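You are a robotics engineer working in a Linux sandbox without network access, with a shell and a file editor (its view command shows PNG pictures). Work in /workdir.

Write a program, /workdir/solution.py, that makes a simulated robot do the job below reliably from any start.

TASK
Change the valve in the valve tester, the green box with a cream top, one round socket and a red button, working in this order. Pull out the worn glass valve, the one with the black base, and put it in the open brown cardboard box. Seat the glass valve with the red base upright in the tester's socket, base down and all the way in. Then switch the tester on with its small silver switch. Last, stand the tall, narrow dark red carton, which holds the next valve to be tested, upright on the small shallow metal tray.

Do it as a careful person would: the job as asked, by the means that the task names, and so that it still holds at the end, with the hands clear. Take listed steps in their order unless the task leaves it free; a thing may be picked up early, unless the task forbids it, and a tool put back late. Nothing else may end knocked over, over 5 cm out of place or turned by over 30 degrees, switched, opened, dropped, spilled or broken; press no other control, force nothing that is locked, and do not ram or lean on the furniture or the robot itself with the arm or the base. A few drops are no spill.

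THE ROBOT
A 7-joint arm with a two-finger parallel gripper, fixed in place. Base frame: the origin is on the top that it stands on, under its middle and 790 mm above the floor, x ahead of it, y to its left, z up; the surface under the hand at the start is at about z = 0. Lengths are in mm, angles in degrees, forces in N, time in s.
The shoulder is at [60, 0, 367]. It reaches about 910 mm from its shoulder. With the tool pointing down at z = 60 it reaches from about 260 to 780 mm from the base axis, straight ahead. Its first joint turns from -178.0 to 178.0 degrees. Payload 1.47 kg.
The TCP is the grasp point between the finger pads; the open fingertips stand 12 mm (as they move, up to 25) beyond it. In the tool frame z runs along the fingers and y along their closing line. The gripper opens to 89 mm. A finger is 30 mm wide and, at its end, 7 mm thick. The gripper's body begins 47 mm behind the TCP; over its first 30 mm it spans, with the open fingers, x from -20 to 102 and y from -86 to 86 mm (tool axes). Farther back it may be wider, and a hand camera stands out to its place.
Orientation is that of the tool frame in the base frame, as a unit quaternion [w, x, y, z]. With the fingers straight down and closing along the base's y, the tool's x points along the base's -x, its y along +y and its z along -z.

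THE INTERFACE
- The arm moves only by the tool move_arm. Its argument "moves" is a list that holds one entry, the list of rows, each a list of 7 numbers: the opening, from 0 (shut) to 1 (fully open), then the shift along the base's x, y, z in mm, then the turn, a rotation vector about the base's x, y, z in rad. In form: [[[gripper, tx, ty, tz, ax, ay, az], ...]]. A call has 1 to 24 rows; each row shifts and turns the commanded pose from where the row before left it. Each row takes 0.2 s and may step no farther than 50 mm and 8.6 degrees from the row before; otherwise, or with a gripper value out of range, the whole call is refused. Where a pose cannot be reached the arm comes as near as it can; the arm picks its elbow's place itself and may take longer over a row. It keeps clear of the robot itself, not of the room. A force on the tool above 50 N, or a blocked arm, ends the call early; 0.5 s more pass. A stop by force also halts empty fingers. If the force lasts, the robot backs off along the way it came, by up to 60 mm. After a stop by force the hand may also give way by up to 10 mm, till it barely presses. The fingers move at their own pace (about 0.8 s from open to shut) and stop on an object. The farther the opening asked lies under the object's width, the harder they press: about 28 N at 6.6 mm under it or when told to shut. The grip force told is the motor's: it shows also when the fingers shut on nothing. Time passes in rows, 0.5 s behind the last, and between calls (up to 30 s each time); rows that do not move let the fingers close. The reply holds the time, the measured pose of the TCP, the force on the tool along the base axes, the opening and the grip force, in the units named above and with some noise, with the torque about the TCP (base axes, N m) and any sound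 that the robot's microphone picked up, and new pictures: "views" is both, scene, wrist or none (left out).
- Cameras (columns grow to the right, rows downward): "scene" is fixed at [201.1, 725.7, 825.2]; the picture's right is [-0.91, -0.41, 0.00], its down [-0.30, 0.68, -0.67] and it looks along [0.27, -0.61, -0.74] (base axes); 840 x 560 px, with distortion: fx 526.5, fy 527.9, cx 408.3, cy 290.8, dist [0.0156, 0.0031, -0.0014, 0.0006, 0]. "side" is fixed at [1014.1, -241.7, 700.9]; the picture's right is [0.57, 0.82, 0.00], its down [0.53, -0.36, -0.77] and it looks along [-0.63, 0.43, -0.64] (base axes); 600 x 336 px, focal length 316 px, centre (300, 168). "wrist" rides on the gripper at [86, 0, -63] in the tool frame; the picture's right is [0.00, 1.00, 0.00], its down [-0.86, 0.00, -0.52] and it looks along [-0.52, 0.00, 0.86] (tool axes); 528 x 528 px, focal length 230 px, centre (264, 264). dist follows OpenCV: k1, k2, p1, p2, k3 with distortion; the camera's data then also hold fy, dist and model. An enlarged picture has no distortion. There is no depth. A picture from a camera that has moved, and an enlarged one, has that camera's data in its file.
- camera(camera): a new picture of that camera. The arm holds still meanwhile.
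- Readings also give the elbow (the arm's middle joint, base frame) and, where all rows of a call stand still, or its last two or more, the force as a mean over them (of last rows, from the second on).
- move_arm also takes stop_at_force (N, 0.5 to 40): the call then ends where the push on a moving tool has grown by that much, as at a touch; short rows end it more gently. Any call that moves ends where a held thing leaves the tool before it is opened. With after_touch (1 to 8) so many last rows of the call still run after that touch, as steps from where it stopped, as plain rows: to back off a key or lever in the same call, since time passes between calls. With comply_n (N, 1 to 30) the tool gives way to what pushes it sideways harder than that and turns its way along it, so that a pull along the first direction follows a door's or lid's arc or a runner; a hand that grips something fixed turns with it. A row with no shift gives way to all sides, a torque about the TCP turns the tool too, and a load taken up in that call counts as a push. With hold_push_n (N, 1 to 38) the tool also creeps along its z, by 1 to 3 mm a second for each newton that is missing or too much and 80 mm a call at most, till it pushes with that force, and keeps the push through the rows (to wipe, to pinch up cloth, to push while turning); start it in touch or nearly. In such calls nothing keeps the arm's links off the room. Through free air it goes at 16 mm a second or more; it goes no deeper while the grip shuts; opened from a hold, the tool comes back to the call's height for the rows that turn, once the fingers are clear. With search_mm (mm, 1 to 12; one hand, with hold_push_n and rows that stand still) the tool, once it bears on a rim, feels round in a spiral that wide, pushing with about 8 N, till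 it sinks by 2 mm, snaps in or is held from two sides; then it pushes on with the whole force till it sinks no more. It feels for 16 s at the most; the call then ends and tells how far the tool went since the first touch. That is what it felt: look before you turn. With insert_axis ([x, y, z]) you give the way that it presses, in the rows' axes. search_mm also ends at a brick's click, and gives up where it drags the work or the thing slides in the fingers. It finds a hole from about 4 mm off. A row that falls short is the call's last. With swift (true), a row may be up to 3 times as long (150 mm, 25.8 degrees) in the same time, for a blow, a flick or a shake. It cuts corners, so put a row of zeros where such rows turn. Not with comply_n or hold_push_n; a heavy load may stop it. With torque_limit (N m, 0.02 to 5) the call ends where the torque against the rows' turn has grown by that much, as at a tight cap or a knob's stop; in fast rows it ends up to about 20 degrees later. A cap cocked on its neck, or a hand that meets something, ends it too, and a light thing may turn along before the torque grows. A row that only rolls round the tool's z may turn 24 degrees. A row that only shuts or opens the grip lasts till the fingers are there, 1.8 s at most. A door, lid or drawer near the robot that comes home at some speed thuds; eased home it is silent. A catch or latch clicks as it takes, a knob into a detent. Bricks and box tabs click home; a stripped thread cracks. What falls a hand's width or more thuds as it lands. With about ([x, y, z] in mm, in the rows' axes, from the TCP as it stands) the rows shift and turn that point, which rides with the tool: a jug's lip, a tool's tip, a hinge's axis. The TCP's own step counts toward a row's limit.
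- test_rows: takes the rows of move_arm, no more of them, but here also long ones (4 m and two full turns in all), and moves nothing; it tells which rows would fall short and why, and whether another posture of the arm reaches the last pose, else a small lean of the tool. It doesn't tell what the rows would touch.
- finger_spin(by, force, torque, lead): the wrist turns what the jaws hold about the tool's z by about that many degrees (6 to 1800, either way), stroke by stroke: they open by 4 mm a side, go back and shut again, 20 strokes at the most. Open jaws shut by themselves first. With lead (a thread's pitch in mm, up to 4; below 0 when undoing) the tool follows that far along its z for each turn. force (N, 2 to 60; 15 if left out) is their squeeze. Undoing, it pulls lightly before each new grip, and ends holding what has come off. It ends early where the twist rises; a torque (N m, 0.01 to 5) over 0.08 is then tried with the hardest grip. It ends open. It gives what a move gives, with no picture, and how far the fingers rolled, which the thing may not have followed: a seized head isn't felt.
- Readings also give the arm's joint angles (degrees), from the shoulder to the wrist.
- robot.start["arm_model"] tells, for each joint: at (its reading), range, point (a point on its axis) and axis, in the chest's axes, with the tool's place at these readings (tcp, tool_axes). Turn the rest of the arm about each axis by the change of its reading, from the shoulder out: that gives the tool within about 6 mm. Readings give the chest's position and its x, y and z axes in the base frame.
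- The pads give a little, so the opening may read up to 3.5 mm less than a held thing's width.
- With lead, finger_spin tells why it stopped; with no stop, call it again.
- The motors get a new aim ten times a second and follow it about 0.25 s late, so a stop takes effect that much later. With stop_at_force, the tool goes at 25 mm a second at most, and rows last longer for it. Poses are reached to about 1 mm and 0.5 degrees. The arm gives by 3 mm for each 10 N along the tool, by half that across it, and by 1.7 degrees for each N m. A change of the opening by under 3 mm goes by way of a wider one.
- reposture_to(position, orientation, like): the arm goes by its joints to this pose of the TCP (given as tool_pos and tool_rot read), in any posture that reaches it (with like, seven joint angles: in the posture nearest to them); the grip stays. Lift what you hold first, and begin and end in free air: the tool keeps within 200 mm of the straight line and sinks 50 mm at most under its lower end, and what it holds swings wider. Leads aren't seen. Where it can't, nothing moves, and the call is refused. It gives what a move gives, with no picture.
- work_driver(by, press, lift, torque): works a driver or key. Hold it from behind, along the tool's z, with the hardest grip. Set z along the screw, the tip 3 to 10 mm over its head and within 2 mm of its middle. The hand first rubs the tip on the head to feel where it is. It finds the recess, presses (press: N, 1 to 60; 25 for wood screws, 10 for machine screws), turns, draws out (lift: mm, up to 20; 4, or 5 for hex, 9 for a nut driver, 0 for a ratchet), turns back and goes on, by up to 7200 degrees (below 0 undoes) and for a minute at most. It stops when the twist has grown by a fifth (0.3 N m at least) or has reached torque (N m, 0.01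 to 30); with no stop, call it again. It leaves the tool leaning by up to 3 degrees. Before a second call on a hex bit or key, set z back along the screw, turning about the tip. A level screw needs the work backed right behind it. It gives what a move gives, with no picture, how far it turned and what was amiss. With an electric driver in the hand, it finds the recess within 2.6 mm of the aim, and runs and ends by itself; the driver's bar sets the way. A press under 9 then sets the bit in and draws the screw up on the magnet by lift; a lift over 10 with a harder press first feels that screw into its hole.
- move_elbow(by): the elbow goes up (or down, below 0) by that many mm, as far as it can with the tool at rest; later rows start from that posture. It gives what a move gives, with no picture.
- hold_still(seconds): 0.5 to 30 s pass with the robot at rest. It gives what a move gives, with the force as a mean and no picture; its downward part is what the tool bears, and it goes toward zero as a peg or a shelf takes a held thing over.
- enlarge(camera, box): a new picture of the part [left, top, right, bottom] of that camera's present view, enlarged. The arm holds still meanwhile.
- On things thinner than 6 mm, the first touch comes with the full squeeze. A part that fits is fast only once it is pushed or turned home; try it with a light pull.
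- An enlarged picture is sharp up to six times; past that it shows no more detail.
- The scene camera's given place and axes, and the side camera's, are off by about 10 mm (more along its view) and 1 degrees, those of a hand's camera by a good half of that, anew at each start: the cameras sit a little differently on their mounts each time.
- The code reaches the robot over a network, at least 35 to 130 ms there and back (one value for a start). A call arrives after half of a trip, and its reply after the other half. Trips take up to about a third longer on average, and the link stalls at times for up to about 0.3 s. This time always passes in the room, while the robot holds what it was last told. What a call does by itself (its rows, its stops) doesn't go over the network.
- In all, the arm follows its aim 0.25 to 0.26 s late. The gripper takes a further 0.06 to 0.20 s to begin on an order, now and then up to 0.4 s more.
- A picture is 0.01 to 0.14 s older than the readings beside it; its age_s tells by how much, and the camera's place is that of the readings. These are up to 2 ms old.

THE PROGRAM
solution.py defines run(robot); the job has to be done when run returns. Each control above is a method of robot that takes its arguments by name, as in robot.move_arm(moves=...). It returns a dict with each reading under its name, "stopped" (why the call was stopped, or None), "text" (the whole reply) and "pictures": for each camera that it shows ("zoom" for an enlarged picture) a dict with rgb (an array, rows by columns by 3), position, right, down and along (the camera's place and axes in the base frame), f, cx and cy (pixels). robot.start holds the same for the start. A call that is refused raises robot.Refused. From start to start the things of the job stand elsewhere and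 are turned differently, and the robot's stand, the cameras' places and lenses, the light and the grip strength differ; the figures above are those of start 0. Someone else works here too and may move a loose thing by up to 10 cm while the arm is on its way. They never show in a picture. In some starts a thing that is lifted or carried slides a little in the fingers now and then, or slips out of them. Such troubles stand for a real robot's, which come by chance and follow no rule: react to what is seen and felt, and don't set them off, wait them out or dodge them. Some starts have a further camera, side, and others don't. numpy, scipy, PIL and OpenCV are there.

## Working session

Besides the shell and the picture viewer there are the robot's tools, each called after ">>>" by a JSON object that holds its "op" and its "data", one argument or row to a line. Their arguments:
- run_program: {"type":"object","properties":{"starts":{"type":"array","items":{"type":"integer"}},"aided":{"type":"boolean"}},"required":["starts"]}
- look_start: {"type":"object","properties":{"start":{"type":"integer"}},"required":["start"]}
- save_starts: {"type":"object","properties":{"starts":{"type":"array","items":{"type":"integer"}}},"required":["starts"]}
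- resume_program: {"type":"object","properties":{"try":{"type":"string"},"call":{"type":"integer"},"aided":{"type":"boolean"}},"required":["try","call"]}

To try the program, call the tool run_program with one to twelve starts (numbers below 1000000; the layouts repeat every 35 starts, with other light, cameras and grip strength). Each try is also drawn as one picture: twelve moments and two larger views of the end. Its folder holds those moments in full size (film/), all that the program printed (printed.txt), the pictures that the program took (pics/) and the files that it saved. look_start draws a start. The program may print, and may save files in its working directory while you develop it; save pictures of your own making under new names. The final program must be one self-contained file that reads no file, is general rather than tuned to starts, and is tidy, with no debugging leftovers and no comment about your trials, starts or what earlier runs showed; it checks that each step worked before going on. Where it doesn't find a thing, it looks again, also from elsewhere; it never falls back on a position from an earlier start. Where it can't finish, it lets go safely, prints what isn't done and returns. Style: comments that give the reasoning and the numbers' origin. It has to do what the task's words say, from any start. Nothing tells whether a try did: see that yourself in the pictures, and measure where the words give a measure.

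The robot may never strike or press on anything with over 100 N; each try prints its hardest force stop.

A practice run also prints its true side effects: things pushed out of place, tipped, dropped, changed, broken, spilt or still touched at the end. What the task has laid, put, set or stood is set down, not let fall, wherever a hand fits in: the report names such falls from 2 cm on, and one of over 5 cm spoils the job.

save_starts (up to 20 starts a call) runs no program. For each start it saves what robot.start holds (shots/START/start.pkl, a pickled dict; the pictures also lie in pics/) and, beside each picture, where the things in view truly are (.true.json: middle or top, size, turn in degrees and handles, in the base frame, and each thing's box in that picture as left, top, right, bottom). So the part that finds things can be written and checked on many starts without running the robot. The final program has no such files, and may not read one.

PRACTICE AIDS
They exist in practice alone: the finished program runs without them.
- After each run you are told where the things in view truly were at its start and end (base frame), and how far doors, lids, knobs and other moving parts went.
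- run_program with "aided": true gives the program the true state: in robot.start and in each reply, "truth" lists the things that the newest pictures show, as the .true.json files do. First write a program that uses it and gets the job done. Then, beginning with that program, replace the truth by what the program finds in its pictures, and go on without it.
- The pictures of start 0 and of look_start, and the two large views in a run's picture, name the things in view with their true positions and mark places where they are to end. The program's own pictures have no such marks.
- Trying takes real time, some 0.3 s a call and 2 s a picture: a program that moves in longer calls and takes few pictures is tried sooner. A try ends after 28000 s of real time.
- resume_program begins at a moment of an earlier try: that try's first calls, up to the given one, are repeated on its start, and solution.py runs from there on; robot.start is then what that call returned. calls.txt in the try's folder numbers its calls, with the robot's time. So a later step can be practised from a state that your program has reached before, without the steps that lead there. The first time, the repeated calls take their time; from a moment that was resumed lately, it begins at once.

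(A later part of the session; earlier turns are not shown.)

```bash
cd /workdir; cat src/a_motion.py
```

```text
"""Changes the valve in the valve tester, switches the tester on and stands the next valve's carton on the tray.

Everything is found with the hand camera. A sweep over the bench gives a relief map (stereo from the arm's own
motion) and the things of the job, which are fitted to the pictures as shapes of known size. Grips, places and ways
are chosen for the room that they leave the hand. Each thing is looked at again just before it is needed, set down
by touch and checked; whatever has moved, slid or fallen is looked for and the step is taken up again.

Lengths are in mm and angles in degrees. A pose is (x, y, z, yaw, pitch) of the TCP: the fingers always close along
a level line, yaw is the side on which the camera stands, and pitch leans the fingertips toward that side.
"""
import cv2
import numpy as np
from scipy import ndimage
from scipy.optimize import least_squares
from scipy.spatial.transform import Rotation

UP = np.array([0.0, 0.0, 1.0])
FULL_OPENING = 89.0
# The relief map covers the bench as far as the arm reaches, in cells about as fine as stereo is sure.
CELL = 5.0
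GROUND = np.stack(np.meshgrid(np.arange(100, 1001, CELL), np.arange(-400, 901, CELL), [0.0], indexing="ij"), -1)[:, :, 0]


class Trouble(Exception):
    """A step went wrong in a way that a fresh look and another try may mend."""


# ---------------------------------------------------------------- geometry

def unit(v):
    return v / np.maximum(np.linalg.norm(v, axis=-1, keepdims=True), 1e-9)


def wrap(degrees, period=360.0):
    return (degrees + period / 2) % period - period / 2


def compass(degrees):
    return np.array([np.cos(np.radians(degrees)), np.sin(np.radians(degrees)), 0.0])


def bearing(v):
    return np.degrees(np.arctan2(v[..., 1], v[..., 0]))


def turn_z(degrees):
    return np.column_stack([compass(degrees), compass(degrees + 90), UP])


def turn(degrees):
    """The matrix of a rotation vector."""
    return Rotation.from_rotvec(np.radians(degrees)).as_matrix()


def tool_axes(poses):
    yaw, pitch = np.radians(poses[..., 3]), np.radians(poses[..., 4])
    cy, sy, cp, sp = np.cos(yaw), np.sin(yaw), np.cos(pitch), np.sin(pitch)
    return np.stack([np.stack([cy * cp, sy, cy * sp], -1),
                     np.stack([sy * cp, -cy, sy * sp], -1),
                     np.stack([sp, 0 * sp, -cp], -1)], -2)


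def shifted(pose, by):
    return pose + np.append(by, [0, 0])


def raised(pose, by):
    return shifted(pose, by * UP)


def between(corners, step, swing):
    """Poses along a chain of poses, at most `step` mm and `swing` degrees apart."""
    out = []
    for a, b in zip(corners, corners[1:]):
        d = b - a
        count = int(np.ceil(max(np.linalg.norm(d[:3]) / step, np.hypot(*d[3:]) / swing, 1e-9)))
        out += [a + d * (i + 1) / count for i in range(count)]
    return np.array(out)


# ---------------------------------------------------------------- the arm and the room it needs

def fingertip(opening):
    """How far the fingertips stand beyond the TCP: they swing on an arc, from 12 mm when open to 25 when shut."""
    return 25.0 - 13.0 * (opening / FULL_OPENING) ** 3


def hand_spheres(opening):
    """Spheres (x, y, z, radius; tool axes) that fill the camera, the wrist, the gripper's body and the fingers."""
    half, tip = opening / 2, fingertip(opening)
    spheres = [(92, 0, -74, 24), (68, 0, -105, 16)]
    spheres += [(-42, y, z, 16) for y in (-7, 7) for z in (-91, -109)]
    spheres += [(0, 0, z, 46) for z in (-165, -205, -250)]
    for y in (-30, 0, 30):
        spheres += [(0, y, -68, 23), (0, y, -98, 31), (0, 0.6 * y, -128, 38)]
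    for side in (-1, 1):
        spheres += [(x, side * (half + 4), tip - back, 4.5) for x in (-11, 0, 11) for back in (4, 18)]
        for x in (-7, 7):
            spheres += [(x, side * (half + 12), tip - 34, 10), (x, side * (half + 20), tip - 52, 14)]
        spheres.append((0, side * (0.75 * half + 36), -62, 18))
    return np.array(spheres, float)


class Linkage:
    """The arm's proportions, from its model: tells which poses it takes with the elbow up, and where its links lie."""

    def __init__(self, start):
        model = start["arm_model"]
        point, axis = np.array(model["point"]), np.array(model["axis"])
        self.shoulder = np.array(start["chest position"]) + point[1]
        self.upper = np.linalg.norm(point[3] - point[1])
        self.fore = np.linalg.norm(point[5] - point[3])
        self.kink = np.arccos(abs(unit(point[5] - point[3]) @ axis[4]))
        # The last joint's axis passes the wrist's hinge at a distance.
        to_tcp = np.array(model["tcp"]) - point[5]
        self.hand = abs(to_tcp @ axis[6])
        self.offset = np.sqrt(to_tcp @ to_tcp - self.hand ** 2)

    def heading(self, places):
        return bearing(places - self.shoulder)

    def around(self, radius, heading, z=0.0):
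        return self.shoulder * [1, 1, 0] + radius * compass(heading) + z * UP

    def solve(self, poses):
        """Which poses lie well within the joints' ranges, and for each some points along the forearm's two sides."""
        axes = tool_axes(poses)
        x, z = axes[..., 0], axes[..., 2]
        knuckle = poses[:, :3] - self.hand * z
        forearm = unit((knuckle - self.shoulder) * [1, 1, 0])
        ahead = unit(forearm - z * np.sum(forearm * z, 1, keepdims=True))
        # The wrist's place and the forearm's direction depend on each other; a few rounds settle both.
        for _ in range(8):
            across = forearm - z * np.sum(forearm * z, 1, keepdims=True)
            across = unit(across * np.sign(np.sum(across * ahead, 1, keepdims=True)) + 0.05 * ahead)
            wrist = knuckle - self.offset * across
            span = wrist - self.shoulder
            out, reach = unit(span * [1, 1, 0]), np.linalg.norm(span, axis=1)
            cosine = (reach ** 2 + self.fore ** 2 - self.upper ** 2) / (2 * reach * self.fore)
            slope = np.arcsin(span[:, 2] / reach) - np.arccos(np.clip(cosine, -1, 1)) - self.kink
            forearm = out * np.cos(slope)[:, None] + UP * np.sin(slope)[:, None]
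        hinge = np.cross(across, z)
        twist = np.degrees(np.arccos(np.clip(np.sum(hinge * np.cross(UP, out), 1), -1, 1)))
        bend = np.degrees(np.arctan2(np.sum(forearm * across, 1), np.sum(forearm * z, 1)))
        roll = np.degrees(np.arccos(np.clip(np.sum(across * x, 1), -1, 1)))
        # Near a straight wrist, a sideways lean would spin the forearm; well bent back, the wrist may twist far.
        easy = ((reach < self.upper + self.fore - 6) & (reach > 200) & (bend > -78) & (roll < 155)
                & (twist < np.where(bend < -30, 110, 50)))
        links = [wrist + side * 42 * hinge - back * forearm for side in (-1, 1) for back in (0, 70, 140, 210)]
        return easy, np.stack(links, 1)


class Room:
    """What the arm must keep off: the known things by their shapes, and all else by the relief map."""

    AMPLE = 20.0  # mm; well over the errors of the map and of the arm together

    def __init__(self, linkage):
        self.linkage = linkage
        self.things = {}
        self.set_fixtures(np.zeros(GROUND.shape[:2]))

    def set_fixtures(self, heights):
        self.heights = heights
        self.field = ndimage.distance_transform_edt(heights[..., None] < np.arange(0, 340, CELL)) * CELL

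    def note(self, thing):
        """Keeps a thing's true shape and takes its blurred image out of the map.

        Stereo widens everything by about 10 mm a side, so what is then left beside it under three cells wide is
        more of that image.
        """
        self.things[type(thing)] = thing
        heights = np.where(thing.covers(GROUND, 11), 0, self.heights)
        self.set_fixtures(np.where(thing.covers(GROUND, 30), ndimage.grey_opening(heights, 3), heights))

    def gap(self, points, ignore=None):
        cells = np.moveaxis((points - GROUND[0, 0]) / CELL, -1, 0)
        gap = np.minimum(points[..., 2], 3 + ndimage.map_coordinates(self.field, cells, order=1, mode="nearest"))
        for kind, thing in self.things.items():
            for centre, axes, size in thing.blocks() if kind is not ignore else ():
                out = np.abs((points - centre) @ axes) - np.asarray(size) / 2
                gap = np.minimum(gap, np.linalg.norm(np.maximum(out, 0), axis=-1) + np.minimum(out.max(-1), 0))
        return gap

    def clearance(self, poses, spheres, ignore=None):
        """The least gap round the hand and the forearm (50 mm thick) at each pose; far below 0 if out of reach."""
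        easy, links = self.linkage.solve(poses)
        result = np.full(len(poses), -1000.0)
        if easy.any():
            poses, links = poses[easy], links[easy]
            centres = poses[:, None, :3] + np.einsum("nij,sj->nsi", tool_axes(poses), spheres[:, :3])
            result[easy] = np.minimum((self.gap(centres, ignore) - spheres[:, 3]).min(1),
                                      self.gap(links, ignore).min(1) - 50)
        return result

    def choose(self, poses, costs, spheres, rise=0.0, ignore=None):
        """(cost, pose) of the best pose that is clear up to `rise` above it. Halving an ample gap costs about 10."""
        best = (np.inf, None)
        order = np.argsort(costs, kind="stable")
        for batch in np.array_split(order, len(order) // 200 + 1):
            if not len(batch) or costs[batch[0]] >= best[0]:
                break
            gaps = np.min([self.clearance(raised(poses[batch], up), spheres, ignore)
                           for up in np.linspace(0, rise, int(rise / 30) + 1)], 0)
            total = costs[batch] + np.where(gaps > 1.5, 14 * np.log(self.AMPLE / np.clip(gaps, 1, self.AMPLE)), np.inf)
            if total.min() < best[0]:
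                best = total.min(), poses[batch[total.argmin()]]
        return best

    def route(self, a, b, spheres):
        """The shortest of a family of ways from a to b that keeps ample room, or else the roomiest."""
        def ahead(pose):
            return np.append(pose[:3], [self.linkage.heading(pose[:3]), pose[4]])

        side = np.cross(unit((b - a)[:3] * [1, 1, 0]), UP)
        routes = [[a, b]]
        for height in (150, 175, 200, 240, 290, 340):
            a_up, b_up = raised(a, max(0, height - a[2])), raised(b, max(0, height - b[2]))
            routes += [[a, a_up, b_up, b], [a, a_up, np.append(a_up[:3], b[3:]), b_up, b],
                       [a, a_up, np.append(b_up[:3], a[3:]), b_up, b], [a, a_up, ahead(a_up), ahead(b_up), b_up, b]]
            for share in (0.25, 0.5, 0.75):
                for aside in (0, -70, 70, -140, 140, -220, 220):
                    via = shifted(a + share * (b - a), aside * side)
                    via[2] = height
                    routes += [[a, via, b], [a, a_up, via, b_up, b]]
        routes.sort(key=lambda r: np.linalg.norm(np.diff(r, axis=0)[:, :3], axis=1).sum() + 5 * len(r))
        # Rows cut corners by a few millimetres, hence more than ample; but no way can be roomier than its ends.
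        wanted = np.clip(self.clearance(np.array([a, b]), spheres).min() - 2, 2, self.AMPLE + 5)
        best, best_gap = None, min(6.0, wanted - 1)
        for route in routes:
            gap = self.clearance(between(route, 20, 8), spheres).min()
            if gap > best_gap:
                best, best_gap = route, gap
                if gap >= wanted:
                    break
        if best is None:
            raise Trouble("there is no clear way for the arm")
        return best[1:]


class Arm:
    """Turns poses into the robot's relative rows. `pose` is where the tool is meant to be, `place` where it is."""

    def __init__(self, robot):
        self.robot = robot
        self.opening = FULL_OPENING
        self.held = None  # the thing in the fingers, in the tool's axes
        self.read(robot.start)
        self.adopt_reading()

    def read(self, reply):
        self.reply = reply
        w, x, y, z = reply["tool_rot"]
        self.place = np.array(reply["tool_pos"], float)
        self.axes = Rotation.from_quat([x, y, z, w]).as_matrix()
        self.width = max(reply["width"], 0.0)

    def adopt_reading(self, near_yaw=0.0):
        x, y, z = self.axes.T
        yaw = near_yaw + wrap(bearing(y) + 90 - near_yaw)
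        self.pose = np.append(self.place, [yaw, np.degrees(np.arctan2(x[2], -z[2]))])
        self.aim_axes = self.axes

    def send(self, rows, **options):
        rows = [[self.opening / FULL_OPENING] + [float(v) for v in row] for row in rows]
        self.read(self.robot.move_arm(moves=[rows], **options))
        if self.reply["stopped"]:
            self.adopt_reading(self.pose[3])
        if self.held and self.width < self.held.width / 2:
            raise Trouble(f"the {self.held.name} slipped out of the fingers")
        return self.reply

    def follow(self, corners, step=40.0, **options):
        """Goes through these poses in rows of at most `step` mm; tells whether it was stopped on the way."""
        poses = between([self.pose] + list(corners), step, 7.5)
        for first in range(0, len(poses), 24):
            rows = []
            for pose in poses[first:first + 24]:
                axes = tool_axes(pose)
                rows.append([*(pose - self.pose)[:3], *Rotation.from_matrix(axes @ self.aim_axes.T).as_rotvec()])
                self.pose, self.aim_axes = pose, axes
            if self.send(rows, **options)["stopped"]:
                return True
        return False

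    def move(self, *corners, **options):
        """A move that is to touch nothing."""
        if self.follow(corners, **options):
            reason = self.reply["stopped"]
            self.rest()
            raise Trouble(reason)

    def rest(self, **options):
        return self.send([[0] * 6] * 2, **options)

    def trim(self):
        """Takes out the few millimetres by which a long move ends off its aim."""
        for _ in range(3):
            error = self.pose[:3] - self.place
            twist = Rotation.from_matrix(self.aim_axes @ self.axes.T).as_rotvec()
            if np.linalg.norm(error[:2]) < 0.6 and abs(error[2]) < 1.5:
                break
            if np.linalg.norm(error) > 20 or np.linalg.norm(twist) > 0.12:
                self.adopt_reading(self.pose[3])
                raise Trouble("the arm falls short of its aim")
            self.send([[*error, *twist], [0] * 6])

    def grip(self, opening):
        self.opening = opening
        self.send([[0] * 6])

    def unwind(self, pose, heading):
        """Goes by the joints to a pose over the bench, in the plain posture (elbow up) that Linkage reckons with."""
        roll = self.reply["joint angles"][6]
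        count = int(abs(roll) / 22) + 1
        self.send([[0, 0, 0, *(self.axes[:, 2] * np.radians(-roll / count))]] * count)
        x, y, z, w = Rotation.from_matrix(tool_axes(pose)).as_quat()
        self.read(self.robot.reposture_to(position=pose[:3].tolist(), orientation=[w, x, y, z],
                                          like=[heading, -25, 0, 135, 0, 45, 0]))
        self.adopt_reading(heading)
```

```bash
cd /workdir; cat src/b_vision.py src/c_looks.py
```

```text
# ---------------------------------------------------------------- pictures

class Mount:
    """Where the hand camera sits on the tool. The given place is off by a centimetre or so; `fix` corrects it."""

    def __init__(self, arm):
        given = self.first_picture = arm.reply["pictures"]["wrist"]
        self.given_place = arm.axes.T @ (np.array(given["position"]) - arm.place)
        self.given_axes = arm.axes.T @ np.column_stack([given[name] for name in ("right", "down", "along")])
        self.correct(np.zeros(6))
        self.bench_tint = np.zeros(2)

    def correct(self, fix):
        """fix: a shift in mm and a turn in degrees, both in the camera's own axes."""
        self.fix = np.array(fix)
        self.place = self.given_place + self.given_axes @ self.fix[:3]
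        self.axes = self.given_axes @ turn(self.fix[3:])


class View:
    """One picture of the hand camera, tied to the tool's pose as it was read."""

    def __init__(self, picture, arm, mount):
        self.rgb, self.focal = np.asarray(picture["rgb"]), picture["f"]
        self.centre = np.array([picture["cx"], picture["cy"]]) - 0.5
        self.tool_place, self.tool_axes, self.mount = arm.place, arm.axes, mount
        self.hidden = hand_outline(arm.width)
        self.maps = {}

    @property
    def place(self):
        return self.tool_place + self.tool_axes @ self.mount.place

    @property
    def axes(self):
        return self.tool_axes @ self.mount.axes

    def project(self, points):
        local = (points - self.place) @ self.axes
        return self.centre + self.focal * local[..., :2] / np.maximum(local[..., 2:], 1.0)

    def rays(self, pixels):
        local = (pixels - self.centre) / self.focal
        return local @ self.axes[:, :2].T + self.axes[:, 2]

    def map(self, feature):
        """A per-pixel feature of the picture, NaN where the robot's own hand hides the scene."""
        if feature not in self.maps:
            values = feature(self).astype(np.float32)
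            values[self.hand_mask()] = np.nan
            self.maps[feature] = values
        return self.maps[feature]

    def hand_mask(self):
        mask = np.zeros(self.rgb.shape[:2], np.uint8)
        for corners in self.hidden:
            pixels = self.project(self.tool_place + corners @ self.tool_axes.T)
            cv2.fillConvexPoly(mask, cv2.convexHull(np.clip(pixels, -9999, 9999).astype(np.int32)), 1)
        return mask > 0

    def sample(self, feature, points):
        return sample(self.map(feature), self.project(points))


def sample(image, pixels):
    flat = pixels.reshape(-1, 2).astype(np.float32)
    padded = np.concatenate([flat, np.zeros((-len(flat) % 1024 or 1024, 2), np.float32)]).reshape(-1, 1024, 2)
    values = cv2.remap(image, padded, None, cv2.INTER_LINEAR, borderValue=(np.nan,) * 4)
    return values.reshape((-1,) + image.shape[2:])[:len(flat)].reshape(pixels.shape[:-1] + image.shape[2:])


def cuboid(low, high):
    return np.array([(x, y, z) for x in (low[0], high[0]) for y in (low[1], high[1]) for z in (low[2], high[2])], float)


def hand_outline(opening):
    """Convex solids (tool axes) that cover the parts of the hand which its own camera sees."""
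    half, tip = opening / 2, fingertip(opening)
    solids = [cuboid((-24, -70, -75), (26, 70, -43))]
    for side in (-1, 1):
        pad = cuboid((-17, side * (half + 1.5), tip + 2), (17, side * (half + 10), tip - 42))
        link = np.concatenate([cuboid((-19, side * (half + 2), tip - 24), (19, side * (half + 22), tip - 45)),
                               cuboid((-19, side * 12, -45), (19, side * (0.75 * half + 56), -50))])
        solids += [pad, link]
    return solids


def ramp(values, low, high):
    return np.clip((values - low) / (high - low), 0, 1)


def brightness(view):
    """Logarithmic, so that an edge is as strong in the arm's shadow as in the light."""
    return np.log(view.rgb.mean(2) + 8.0)


def rectangle(centre, size, z, spacing=6.0, trim=3.0):
    """Points round a level rectangle, anticlockwise from above, with the direction of the edge at each."""
    points, along = [], []
    for quarter in range(4):
        ahead, length, reach = compass(90 * quarter + 90), size[1 - quarter % 2], size[quarter % 2] / 2
        for s in np.linspace(trim - length / 2, length / 2 - trim, max(2, int(length / spacing))):
            points.append(np.array([*centre, z]) + reach * compass(90 * quarter) + s * ahead)
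            along.append(ahead)
    return np.array(points), np.array(along)


def placed(points, spot):
    """Points of a thing's own frame, for the thing standing at spot = (x, y, yaw)."""
    return points @ turn_z(spot[2]).T + [spot[0], spot[1], 0.0]


def edge_pixels(view, points, along):
    """Pixels of edge points and the picture's normals there, which point to the right of `along` (outward)."""
    pixels = view.project(points)
    ahead = unit(view.project(points + along) - pixels)
    return pixels, np.column_stack([-ahead[:, 1], ahead[:, 0]])


def find_edges(image, pixels, normals, reach, least, grain):
    """Along each normal, the nearby place where the image falls most steeply: (offset in pixels, found)."""
    count = int(2 * reach / grain) + 3
    steps = np.arange(-count, count + 1) * grain / 2
    tangents = normals[:, None, ::-1] * [1, -1]
    line = pixels[:, None] + normals[:, None] * steps[:, None]
    profile = sum(sample(image, line + aside * grain * tangents) for aside in (-1, 0, 1)) / 3
    fall = np.nan_to_num(profile[:, :-4] - profile[:, 4:], nan=-1.0)
    steps = steps[2:-2]
    peak = np.argmax((fall * (1 - 0.3 * (steps / (reach + 1)) ** 2))[:, 1:-1], 1) + 1
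    before, at, after = (fall[np.arange(len(fall)), peak + k] for k in (-1, 0, 1))
    fine = np.clip((after - before) / np.maximum(4 * at - 2 * before - 2 * after, 1e-6), -1, 1)
    return steps[peak] + fine * (steps[1] - steps[0]), (at > least) & (before > 0) & (after > 0)


def fit_edges(views, feature, outline, start, spread, reaches, least, slack):
    """Adjusts parameters till the edges that `outline(parameters, view)` draws lie on edges in the pictures.

    `spread` says how far each parameter may plausibly be from `start`; the search narrows through `reaches`
    (pixels). Returns the parameters and the share of the visible outline that lies within `slack` pixels of an
    edge. That share is taken for the worst direction, since a straight edge says nothing about a shift along it.
    """
    start, spread, steps = np.array(start, float), np.array(spread, float), np.zeros(len(start))
    for reach in reaches:
        targets, visible = [], []
        for view in views:
            pixels, normals = outline(start + steps * spread, view)
            offset, found = find_edges(view.map(feature), pixels, normals, reach, least, max(1.0, slack / 2))
            targets.append((found, normals[found], (pixels + normals * offset[:, None])[found]))
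            visible.append(normals[np.isfinite(sample(view.map(feature), pixels))])

        def misfit(trial):
            gaps = [np.sum((outline(start + trial * spread, view)[0][found] - goal) * normals, 1)
                    for view, (found, normals, goal) in zip(views, targets)]
            return np.concatenate(gaps + [trial])

        result = least_squares(misfit, steps, loss="cauchy", f_scale=max(slack, reach / 2) / 2, max_nfev=12)
        steps = result.x
    borne_out = np.concatenate([normals for _, normals, _ in targets])[np.abs(result.fun[:-len(start)]) < slack]
    ways = np.array([compass(angle)[:2] for angle in range(0, 180, 15)]).T
    share = np.sum((borne_out @ ways) ** 2, 0) / (np.sum((np.concatenate(visible) @ ways) ** 2, 0) + 1)
    return start + steps * spread, share.min()


# ---------------------------------------------------------------- the lie of the bench

def tint(view):
    """Red and blue against green, as logarithms and with the bench as zero: the same in light and shadow."""
    logs = np.log(cv2.GaussianBlur(view.rgb.astype(np.float32), (0, 0), 0.6) + 6.0)
    return logs[..., ::2] - logs[..., 1:2] - view.mount.bench_tint


def texture(view):
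    """What two pictures of the same spot share: colour, and brightness less the slow change that shadows bring."""
    light = cv2.GaussianBlur(brightness(view), (0, 0), 0.6)
    return np.dstack([light - cv2.GaussianBlur(light, (0, 0), 5), view.map(tint)])


def level_points(view, pixels, z):
    rays = view.rays(pixels)
    return view.place + rays * ((z - view.place[2]) / np.minimum(rays[..., 2], -1e-3))[..., None]


def stereo_points(view, others):
    """Plane-sweep stereo at half size: the edge points for which one height clearly matches the others best."""
    eye = view.place[2]
    heights = eye - 1 / np.linspace(1 / (eye + 20), 1 / max(eye - 250, 0.42 * eye), 64)
    corners = np.float32([[100, 100], [400, 100], [400, 400], [100, 400]])
    own = view.map(texture)[:440:2, ::2]
    change = sum(np.abs(cv2.Sobel(own, -1, dx, 1 - dx)).sum(2) for dx in (0, 1))
    rows, columns = np.nonzero(np.nan_to_num(change) > 0.8)
    own = np.nan_to_num(own, nan=9.0)
    costs = np.zeros((len(others), len(heights), len(rows)), np.float32)
    for cost, other in zip(costs, others):
        image = np.nan_to_num(other.map(texture), nan=-9.0)
        for level, z in enumerate(heights):
            warp = cv2.getPerspectiveTransform(corners / 2, np.float32(other.project(level_points(view, corners, z))))
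            seen = cv2.warpPerspective(image, warp, own.shape[1::-1], flags=cv2.INTER_LINEAR | cv2.WARP_INVERSE_MAP,
                                       borderValue=(-9.0,) * 3)
            gap = np.minimum(cv2.transform(cv2.absdiff(own, seen), np.ones((1, 3))), 0.5)
            cost[level] = cv2.blur(gap, (3, 3))[rows, columns]
    costs = np.sort(costs, 0)[:2].mean(0)
    best = costs.argmin(0)
    rival = np.where(np.abs(np.arange(len(heights))[:, None] - best) > 4, costs, 9).min(0)
    sure = (costs.min(0) < 0.75 * rival) & (best < len(heights) - 1)
    return level_points(view, 2.0 * np.column_stack([columns, rows])[sure], heights[best[sure]])


def height_at(heights, points):
    return ndimage.map_coordinates(heights, np.moveaxis((points - GROUND[0, 0]) / CELL, -1, 0)[:2], order=0)


def relief(views):
    """The height of whatever stands on each cell of GROUND, from points that three pictures agree on."""
    shape = GROUND.shape[:2] + (54,)
    votes, hit = np.zeros(shape, np.uint8), np.zeros(shape, bool)
    for view in views:
        others = sorted(views, key=lambda other: np.linalg.norm(other.place - view.place))[1:5]
        cells = np.rint((stereo_points(view, others) - GROUND[0, 0]) / CELL).astype(int)
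        own = np.zeros(shape, bool)
        own[tuple(cells[((cells >= 0) & (cells < shape)).all(1)].T)] = True
        hit |= own
        votes += ndimage.maximum_filter(own, 3)
    heights = ((hit & (votes >= 3)) * np.arange(shape[2]) * CELL).max(2)
    # Plain faces give stereo nothing to match. Round tall things, where the hand could meet such a face, a place
    # counts as solid too if it looks unlike the bench from all sides.
    tall = ndimage.binary_opening(heights > 160, iterations=2)
    if tall.any():
        near = ndimage.distance_transform_edt(~tall) * CELL < 90
        levels = np.arange(CELL, heights[tall].max(), CELL)
        seen = np.array([view.sample(coloured, GROUND[near][:, None] + levels[:, None] * UP) for view in views])
        solid = (np.nansum(1 - seen, 0) < 1.0) & (np.isfinite(seen).sum(0) >= 4)
        heights[near] = np.maximum(heights[near], np.cumprod(solid, 1).sum(1) * CELL)
    return heights


# ---------------------------------------------------------------- how things look

def redness(view):
    """1 on red paint. Wood, card and orange plastic lack blue against green and so drop out."""
    red, blue = view.map(tint).transpose(2, 0, 1)
    return ramp(red - 1.5 * np.abs(blue), 0.2, 0.45)


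def balanced(view):
    """Red, green and blue, scaled so that the bench is grey, in units of 40 grey levels."""
    scale = 40 * np.exp([view.mount.bench_tint[0], 0, view.mount.bench_tint[1]])
    return (cv2.GaussianBlur(view.rgb.astype(np.float32), (0, 0), 0.7) / scale).transpose(2, 0, 1)


def blush(view):
    """Redness in plain grey levels, for edges: blur doesn't shift these, and dark parts bring in no noise."""
    red, green, blue = balanced(view)
    return red - green - 1.5 * np.maximum(green - blue, 0)


def ochre(view):
    """The same for brown card."""
    red, green, blue = balanced(view)
    return red - blue - np.abs(red + blue - 2 * green)


def cardboard(view):
    """1 on brown card, whose tint is about (0.25, -0.27), and up to (0.4, -0.45) deep inside the box."""
    red, blue = view.map(tint).transpose(2, 0, 1)
    return ramp(red, 0.05, 0.2) * ramp(-blue, 0.08, 0.22) * ramp(np.abs(red + blue + 0.03), 0.26, 0.14)


def light(view):
    """1 on the palest tenth of the picture, as the cream panel is, and 0 on the bench or anything darker."""
    level = brightness(view)
    return ramp(level - np.median(level[:350]), 0.2, 0.7)


def coloured(view):
    return ramp(np.linalg.norm(view.map(tint), axis=2), 0.1, 0.2)


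def darkness(view):
    return -brightness(view)


def patch(centre, size, z, spacing=4.0):
    xs, ys = (np.linspace(c - s / 2, c + s / 2, int(s / spacing) + 1) for c, s in zip(centre, size))
    return np.stack(np.meshgrid(xs, ys, [z]), -1).reshape(-1, 3)


def circle(radius, z, angles=range(0, 360, 15)):
    """Points of a level circle, with the anticlockwise direction at each."""
    return np.array([radius * compass(a) + z * UP for a in angles]), np.array([compass(a + 90) for a in angles])


class Plan:
    """The pictures laid onto level planes, to score a thing's look at every place of a stretch of bench at once."""

    CELL = 3.0

    def __init__(self, views, heights, low, high):
        self.views, self.heights, self.layers = views, heights, {}
        self.grid = np.stack(np.meshgrid(*(np.arange(a, b, self.CELL) for a, b in zip(low, high)), indexing="ij"), -1)
        self.yaw = 0.0

    def layer(self, feature, z):
        """A feature of the pictures at height z or, for a pair of numbers, whether the relief lies between them."""
        if (feature, z) not in self.layers:
            points = np.dstack([self.grid, np.full(self.grid.shape[:2], z)])
            if isinstance(feature, tuple):
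                values = np.abs(height_at(self.heights, points) - np.mean(feature))[None] <= np.ptp(feature) / 2
            else:
                values = np.array([view.sample(feature, points) for view in self.views])
            self.layers[feature, z] = np.float32(np.nansum(values, 0) / np.maximum(np.isfinite(values).sum(0), 1))
        return self.layers[feature, z]

    def mean(self, feature, points):
        """For a thing at each place and at self.yaw: the feature's mean over these points of its own frame."""
        cells = np.rint(placed(points, (0, 0, self.yaw))[:, :2] / self.CELL).astype(int)
        reach = np.abs(cells).max()
        kernel = np.zeros((2 * reach + 1,) * 2, np.float32)
        np.add.at(kernel, tuple((cells + reach).T), 1 / len(cells))
        return cv2.filter2D(self.layer(feature, points[0, 2]), -1, kernel, borderType=cv2.BORDER_CONSTANT)

    def open_views(self, thing):
        """The pictures in which nothing stands in front of the thing's lower part."""
        views = []
        for view in self.views:
            sight = np.linspace(thing.foot + 10 * UP, view.place, 60)
            sight = sight[~thing.covers(sight, 15)]
            if (height_at(self.heights, sight) < sight[:, 2] + 15).all():
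                views.append(view)
        return views

    def best(self, score, yaws, count=8):
        """The likeliest few spots (x, y, yaw), at least 30 mm apart, with their scores."""
        scores = []
        for self.yaw in yaws:
            scores.append(score(self.mean))
        turn, top = np.argmax(scores, 0), np.max(scores, 0)
        for _ in range(count):
            cell = np.unravel_index(top.argmax(), top.shape)
            yield np.array([*self.grid[cell], yaws[turn[cell]]]), top[cell]
            top[np.linalg.norm(self.grid - self.grid[cell], axis=2) < 30] = 0
```

```bash
cd /workdir; cat src/d_things.py
```

```text
# ---------------------------------------------------------------- the things of the job

SPINS = np.arange(-150, 151, 10.0)  # the tool's yaw against the arm's heading; the last joint allows a little more


def within(corners, points):
    """Which points lie within the corners' convex hull, seen from above."""
    outline = cv2.convexHull(np.float32(corners[:, :2]))[:, 0]
    sides = np.roll(outline, -1, 0) - outline
    away = points[..., None, :2] - outline
    return (sides[:, 0] * away[..., 1] - sides[:, 1] * away[..., 0] >= 0).all(-1)


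class Thing:
    """Something of known shape and size. `foot` is the middle of its underside and `axes` its own frame, z up."""

    name, size = "", (0, 0, 0)
    # Its outline is an edge in `feature` of at least `least`, within `slack` mm of the model's. Where it stands,
    # more than the share `sure` of that outline shows; beside it, one or two sides match at the most.
    feature, least, slack, sure = None, 0.15, 0.8, 0.45
    yaws, lowest, small = [0], 0, False  # the turns to try; its least height in the relief; whether to enlarge it
    vouched = False  # set where a search from several sides found it at a place that a single look had doubted

    def __init__(self, foot, axes):
        self.foot, self.axes = np.array(foot, float), np.array(axes, float)

    @property
    def yaw(self):
        return bearing(self.axes[:, 0])

    @property
    def middle(self):
        return self.at([0, 0, self.size[2] / 2])

    @property
    def upright(self):
        return self.axes[2, 2] > 0.95

    def at(self, points):
        return self.foot + np.asarray(points, float) @ self.axes.T

    def local(self, points):
        return (points - self.foot) @ self.axes

    def out_of(self, place, axes):
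        """The same thing in the base frame, if it is given in the frame that has this place and these axes."""
        return type(self)(place + axes @ self.foot, axes @ self.axes)

    def into(self, place, axes):
        return self.out_of(-place @ axes, axes.T)

    def corners(self, margin=0.0):
        x, y, z = self.size
        return cuboid((-x / 2 - margin, -y / 2 - margin, -margin), (x / 2 + margin, y / 2 + margin, z + margin))

    def parts(self):
        """Cuboids (centre, size) in its own frame that the hand keeps off."""
        return [((0, 0, self.size[2] / 2), self.size)]

    def blocks(self):
        return [(self.at(centre), self.axes, size) for centre, size in self.parts()]

    def covers(self, points, margin):
        """Which of these points lie under or over the thing, or within the margin of that."""
        return within(self.at(self.corners(margin)), points)

    @classmethod
    def find(cls, plan):
        """The best of the likely spots whose outline the pictures bear out and whose height is right, or None."""
        best, best_mark = None, 0.0
        for spot, score in plan.best(cls.score, cls.yaws):
            if score < 0.12:
                break
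            thing = cls([*spot[:2], 0], turn_z(spot[2]))
            views = plan.open_views(thing)
            if views and np.percentile(np.append(plan.heights[thing.covers(GROUND, 0)], 0), 85) >= cls.lowest:
                thing, share = thing.fitted(views)
                if share > cls.sure and score * share ** 2 > best_mark:
                    best, best_mark = thing, score * share ** 2
        return best

    def silhouette(self, view, corners, spacing):
        """Points along the outline that a convex solid with these corners has in the picture."""
        ring = corners[cv2.convexHull(np.float32(view.project(self.at(corners))), clockwise=True, returnPoints=False)[:, 0]]
        points, along = [], []
        for a, b in zip(ring, np.roll(ring, -1, 0)):
            shares = np.linspace(0.08, 0.92, max(2, int(np.linalg.norm(b - a) / spacing)))
            points += [a + share * (b - a) for share in shares]
            along += [unit(b - a)] * len(shares)
        return np.array(points), np.array(along)

    def fitted(self, views, spread=(8, 8, 0, 0, 0, 8), frame=np.eye(3), reach=7.0):
        """A copy moved onto the edges in these pictures, and the share of its outline that was borne out.

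        `spread` is the play (mm, degrees) along and about the axes of `frame`; `reach` is in mm.
        """
        def moved(change):
            return type(self)(self.foot + frame @ change[:3], turn(frame @ change[3:]) @ self.axes)

        edges = {view: self.edges(view) for view in views}

        def outline(change, view):
            thing, (points, along) = moved(change), edges[view]
            return edge_pixels(view, thing.at(points), along @ thing.axes.T)

        per_mm = max(view.focal / np.linalg.norm(self.middle - view.place) for view in views)
        slack = max(1.5, self.slack * per_mm)
        reaches = np.maximum(reach * per_mm * np.array([1, 0.6, 0.3, 0.15]), 1.5 * slack)
        change, share = fit_edges(views, type(self).feature, outline, np.zeros(6), spread, reaches, self.least, slack)
        return moved(change), share


class Place(Thing):
    """Somewhere to set a thing down. spots() gives rows of x, y, z, the lean allowed and the cost of the spot."""

    # The hand comes and leaves `hover` above its lowest pose. A touch that comes over `leeway` mm early is a touch
    # on the rim. `askew` is the cost of each degree by which the hand is out of square with the place.
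    floor, rim, hover, leeway, askew = 0.0, 0.0, 70.0, 7.0, 0.0


class Tester(Place):
    """Its frame: the middle of the panel, x to the right and y to the back for someone reading the panel."""

    name, size, feature, yaws = "valve tester", (200, 170, 60), brightness, range(0, 360, 6)
    sure, floor, rim = 0.4, 60.0, 14.0
    SOCKET = np.array([30, 25, 64.0])  # the floor of the socket, which is 36 mm wide inside
    SWITCH = np.array([-70, -40, 60.0])  # the lever's pivot
    DISPLAY = patch((45, -45), (62, 15), 60, 1.5)

    @staticmethod
    def score(mean):
        """A pale panel with a dark edge, a dark display and a red button."""
        panel = np.concatenate([patch((-45, 30), (85, 85), 60, 8), patch((0, -68), (170, 10), 60, 8),
                                patch((78, 25), (20, 90), 60, 8)])
        return (mean(light, panel) * (1 - mean(light, rectangle((0, 0), (206, 176), 60)[0]))
                * (1 - mean(light, Tester.DISPLAY)) * mean(redness, patch((-20, -50), (12, 8), 65)))

    def edges(self, view):
        (panel, around), (display, along) = rectangle((0, 0), (190, 160), 60), rectangle((45, -45), (74, 24), 60)
        return np.concatenate([panel, display]), np.concatenate([around, -along])

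    def parts(self):
        """Its case, socket, switch and button."""
        return [((0, 0, 30), self.size), ((30, 25, 69), (42, 42, 18)), ((-70, -40, 72), (14, 28, 26)),
                ((-20, -50, 64), (28, 22, 10))]

    def spots(self):
        return np.array([[*self.at(self.SOCKET), 0, 0]])

    def holds(self, valve):
        return valve.upright and np.linalg.norm(self.local(valve.foot) - self.SOCKET) < 7

    def is_on(self, view):
        """Its display then shows orange figures: about 1 in ochre, against under 0.3 when it is dark."""
        return np.percentile(np.nan_to_num(view.sample(ochre, self.at(self.DISPLAY))), 90) > 0.5

    def calibrated(self, views):
        """Fits the panel's place and the camera's seat on the hand together, and corrects the mount.

        The panel is a flat pattern of known size, so pictures from several sides tell the two apart. The last
        parameter is how far blur makes pale parts spread, in pixels.
        """
        mount, (points, along) = views[0].mount, self.edges(None)

        def outline(parameters, view):
            if not np.array_equal(mount.fix, parameters[3:9]):
                mount.correct(parameters[3:9])
            pixels, normals = edge_pixels(view, placed(points, parameters), along @ turn_z(parameters[2]).T)
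            return pixels + parameters[9] * normals, normals

        best, share = fit_edges(views, brightness, outline, [*self.foot[:2], self.yaw, *mount.fix, 0.6],
                                (20, 20, 5, 6, 6, 12, 0.7, 0.7, 0.7, 0.5), (12, 8, 4, 2, 2), 0.15, 1.5)
        mount.correct(best[3:9] if share > self.sure else np.zeros(6))
        for view in views:
            view.maps.clear()
        if share <= self.sure:
            raise Trouble("the valve tester isn't seen well")
        return Tester([*best[:2], 0], turn_z(best[2]))


class Lamp(Thing):
    """The work lamp over the tester (shade and arm, in the tester's frame). It hangs above the hand camera's view."""

    def parts(self):
        return [((0, -44, 560), (130, 130, 100)), ((-150, 25, 580), (300, 200, 50))]


class Box(Place):
    """Open at the top, 200 by 160 mm inside; its flaps hang down outside."""

    name, size, feature, yaws = "cardboard box", (248, 208, 100), ochre, range(0, 180, 5)
    least, slack, floor, rim, hover, leeway = 0.08, 3.0, 6.0, 94.0, 115.0, 30.0

    @staticmethod
    def score(mean):
        return (mean(cardboard, patch((0, 0), (190, 150), 100, 10)) * mean(cardboard, rectangle((0, 0), (204, 164), 100)[0]) ** 2
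                * (1 - mean(cardboard, rectangle((0, 0), (230, 190), 100)[0])))

    def edges(self, view):
        """The rim, wherever the flaps don't stand out beyond it in the picture."""
        rim = cuboid((-108, -88, 100), (108, 88, 100))[::2]
        points, along = self.silhouette(view, np.concatenate([rim, cuboid((-124, -104, 25), (124, 104, 25))[::2]]), 8)
        return points[points[:, 2] > 99], along[points[:, 2] > 99]

    def parts(self):
        walls = []
        for side in (-1, 1):
            walls += [((side * 104, 0, 50), (8, 176, 100)), ((0, side * 84, 50), (216, 8, 100)),
                      ((side * 114, 0, 32), (20, 176, 64)), ((0, side * 94, 32), (216, 20, 64))]
        return walls

    def spots(self):
        """Best in the middle and upright. A valve leaning by 12 degrees still rights itself; at 30 it lies down."""
        floor = patch((0, 0), (150, 110), self.floor, 11)
        return np.array([[*self.at(point), lean, np.hypot(*point[:2]) / 20 + cost]
                         for point in floor for lean, cost in ((0, 0), (12, 12), (30, 40))])

    def holds(self, thing):
        return (np.abs(self.local(thing.middle)) < (100, 80, 70)).all()


class Tray(Place):
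    name, size, feature, yaws = "metal tray", (94, 70, 14), brightness, range(0, 180, 5)
    least, slack, sure, floor, rim, hover, askew = 0.1, 1.6, 0.5, 2.0, 12.0, 90.0, 0.15

    @staticmethod
    def score(mean):
        """A low ring in the relief, grey within. Its rim shines: on each side it is brighter than the bench outside."""
        sides = [mean(brightness, patch(middle, size, 14, 3))
                 - mean(brightness, patch(middle + 6 * unit(np.array(middle, float)), size, 14, 3))
                 for middle, size in (((44, 0), (0, 60)), ((-44, 0), (0, 60)), ((0, 32), (84, 0)), ((0, -32), (84, 0)))]
        return (np.prod(ramp(np.array(sides), -0.05, 0.5), 0) ** 0.25 * mean((10, 25), rectangle((0, 0), (90, 66), 14, 4)[0])
                * (1 - mean(coloured, patch((0, 0), (70, 46), 2))) ** 2)

    def edges(self, view):
        return rectangle((0, 0), self.size[:2], 14, 3)

    def spots(self):
        return np.array([[*self.at([x, 0, self.floor]), 0, abs(x) / 2] for x in (0, -12, 12)])

    def holds(self, thing):
        return thing.upright and (np.abs(self.local(thing.at(thing.corners()))[:, :2]) < (47, 35)).all()


class Bench(Place):
    """Bare bench between the things of the job, where a thing can be stood up, turned or left."""

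    name, leeway = "bench", 12.0

    def __init__(self, room, near):
        super().__init__(near, np.eye(3))
        things = [thing for kind, thing in room.things.items() if kind is not Lamp]
        known = np.concatenate([[near]] + [thing.at(thing.corners()) for thing in things])
        # The bench is convex, so it extends under all that lies between things that stand on it.
        bare = within(known, GROUND) & (ndimage.maximum_filter(room.heights, 17) < 10)
        for thing in things:
            bare &= ~thing.covers(GROUND, 45)
        self.bare = GROUND[::4, ::4][bare[::4, ::4]]
        self.costs = np.linalg.norm(self.bare - near, axis=1) / 100 + (100 - room.gap(self.bare + 100 * UP)) / 5

    def spots(self):
        """Upright if at all possible; else lying along the arm, from where it is easiest to stand up."""
        rows = [[*spot, lean, cost + extra] for spot, cost in zip(self.bare, self.costs)
                for lean, extra in ((0, 0), (90, 60), (-90, 60))]
        return np.reshape(rows, (-1, 5))


class Item(Thing):
    """Something to be carried: `width` across where it is gripped, and within `radius` of its long axis."""

    width, radius = 0.0, 0.0

    def spheres(self):
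        """They reach 10 mm beyond the foot, since it may slide that far in the fingers on the way."""
        return np.array([[*self.at([0, 0, z]), self.radius] for z in np.linspace(self.radius - 10, self.size[2] - self.radius, 5)])

    def grip_yaws(self, heading):
        return heading + SPINS

    def grips(self, heading):
        """Groups of (poses, costs); all poses of a group hold the thing in the same way.

        A deep grip leaves most length to slide along. A slight lean outward suits the arm, and turns the camera
        toward the thing.
        """
        if not self.upright:
            yield from self.lying_grips(heading)
            return
        yaws = self.grip_yaws(heading)
        for depth, shallow in ((28, 0), (19, 6), (10, 14), (2, 24)):
            for pitch, awkward in ((10, 0), (20, 0.5), (0, 1), (28, 2), (-10, 3), (36, 4), (45, 7)):
                poses = np.array([[*self.at([0, 0, self.size[2] - depth]), yaw, pitch] for yaw in yaws])
                yield poses, shallow + awkward + np.abs(yaws - heading) / 40

    def lying_grips(self, heading):
        """The hand leans so that a quarter turn about the closing line stands the thing up, or else stays steep."""
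        floor, toward_top = self.middle[2] - self.size[0] / 2, bearing(self.axes[:, 2])
        for side, pitch in ((0, -25), (180, 60), (0, -33), (180, 48), (0, -15), (0, 0), (180, 0), (0, 20), (180, 20)):
            # The fingers' lower corners stay 3.5 mm over what it lies on.
            lowest = fingertip(self.width) * np.cos(np.radians(pitch)) + 15 * abs(np.sin(np.radians(pitch)))
            spin = wrap(toward_top + side - heading)
            pose = [*self.at([0, 0, self.size[2] - 30])[:2], floor + lowest + 3.5, heading + spin, pitch]
            yield np.array([pose]), np.array([abs(spin) / 40])

    @classmethod
    def find_fallen(cls, plan, room):
        """Standing or lying anywhere: a blob of its size in the relief that the room doesn't account for."""
        labels, count = ndimage.label(ndimage.binary_closing(room.gap(GROUND + plan.heights[..., None] * UP) > 12))
        guesses = []
        for blob in (labels == label for label in range(1, count + 1)):
            if not 12 <= blob.sum() <= 350:
                continue
            cells = GROUND[blob]
            middle = cells.mean(0)
            floor = max([0] + [thing.floor for thing in room.things.values()
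                               if isinstance(thing, Place) and thing.covers(middle, 0)])
            if np.percentile(plan.heights[blob], 80) - floor > 0.65 * cls.size[2]:
                guesses += [cls(middle + floor * UP, turn_z(yaw)) for yaw in cls.yaws[::3]]
                continue
            along = np.linalg.eigh(np.cov(cells.T))[1][:, 2]
            middle += along * np.percentile((cells - middle) @ along, [2, 98]).mean() + (floor + cls.size[0] / 2) * UP
            guesses += [cls(middle - way * cls.size[2] / 2, np.column_stack([UP, np.cross(way, UP), way]))
                        for way in (along, -along)]
        marks = [guess.likeness(plan.views) for guess in guesses]
        return guesses[np.argmax(marks)] if marks and max(marks) > 0.3 else None

    def shows(self, views, feature, z):
        """The feature's mean on its long axis at this height, over all pictures."""
        values = np.array([view.sample(feature, self.at(patch((0, 0), (8, 8), z))) for view in views])
        return np.nansum(values) / max(1, np.isfinite(values).sum())


class Carton(Item):
    name, size, feature, yaws = "dark red carton", (38, 38, 95), blush, range(0, 90, 8)
    least, slack, lowest, width, radius = 0.08, 1.2, 75, 38.0, 26.0

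    @staticmethod
    def score(mean):
        return (mean(redness, patch((0, 0), (30, 30), 95)) * mean(redness, patch((0, 0), (26, 26), 55))
                * mean(redness, patch((0, 0), (26, 26), 10)) * (1 - mean(redness, rectangle((0, 0), (48, 48), 95, 4)[0])))

    def edges(self, view):
        """Between the fingers its top lies in the hand's shadow, so the side toward the camera stands out as well."""
        corners = self.corners()
        points, along = self.silhouette(view, corners, 2.5)
        if np.linalg.norm(self.at([0, 0, 95]) - view.place) < 130:
            side = self.silhouette(view, corners[np.argsort(corners[:, :2] @ self.local(view.place)[:2])[4:]], 2.5)
            upper = side[0][:, 2] > 94
            points, along = np.concatenate([points, side[0][upper]]), np.concatenate([along, side[1][upper]])
        return points, along

    def likeness(self, views):
        return self.shows(views, redness, 50)

    def grip_yaws(self, heading):
        return heading + wrap(self.yaw + 90 * np.arange(4) - heading)


class Valve(Item):
    """A base 31 mm wide and 21 high under a glass 28 mm wide."""

    size, small, width, radius = (31, 31, 81), True, 28.0, 16.0

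    @classmethod
    def find_on(cls, tester, heights):
        """Glass has no colour to go by; a valve on the tester is known as the thing of its height there."""
        high = tester.covers(GROUND, 10) & (heights > 110) & (heights < 165)
        labels, count = ndimage.label(ndimage.binary_closing(high))
        if count == 0:
            return None
        blob = labels == 1 + np.argmax(np.bincount(labels.ravel())[1:])
        middle, socket = GROUND[blob].mean(0), tester.at(Tester.SOCKET)
        if blob.sum() < 5:
            return None
        return cls(socket if np.linalg.norm((middle - socket)[:2]) < 14 else middle + 60 * UP, np.eye(3))


class RedValve(Valve):
    name, feature, least, lowest = "valve with the red base", blush, 0.08, 40

    @staticmethod
    def score(mean):
        return (mean(redness, circle(12, 10)[0]) * (1 - mean(redness, circle(23, 10)[0])) ** 2
                * (1 - mean(redness, patch((0, 0), (12, 12), 55))))

    def likeness(self, views):
        return self.shows(views, redness, 10) * (1 - self.shows(views, redness, 65))

    def edges(self, view):
        """The base's near lower edge, the near foot of the glass, and the base's far upper edge behind the glass."""
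        near = bearing(self.local(view.place))
        lower, foot = circle(15.5, 0, near + np.arange(-75, 76, 5)), circle(14.1, 21, near + np.arange(-70, 71, 5))
        far = circle(15.5, 20, near + np.r_[70:150:5, 215:295:5])
        return np.concatenate([lower[0], foot[0], far[0]]), np.concatenate([lower[1], -foot[1], far[1]])


class WornValve(Valve):
    name, feature, least, slack, sure = "valve with the black base", darkness, 0.1, 1.0, 0.38

    @classmethod
    def find(cls, plan):
        return None

    def likeness(self, views):
        return 0.5 + self.shows(views, darkness, 10) - self.shows(views, darkness, 70)

    def edges(self, view):
        rings = [(15.5, 0), (15.5, 20), (14.3, 66), (12.5, 73.5), (8, 79), (0.1, 81)]
        return self.silhouette(view, np.concatenate([circle(radius, z)[0] for radius, z in rings]), 2.5)
```

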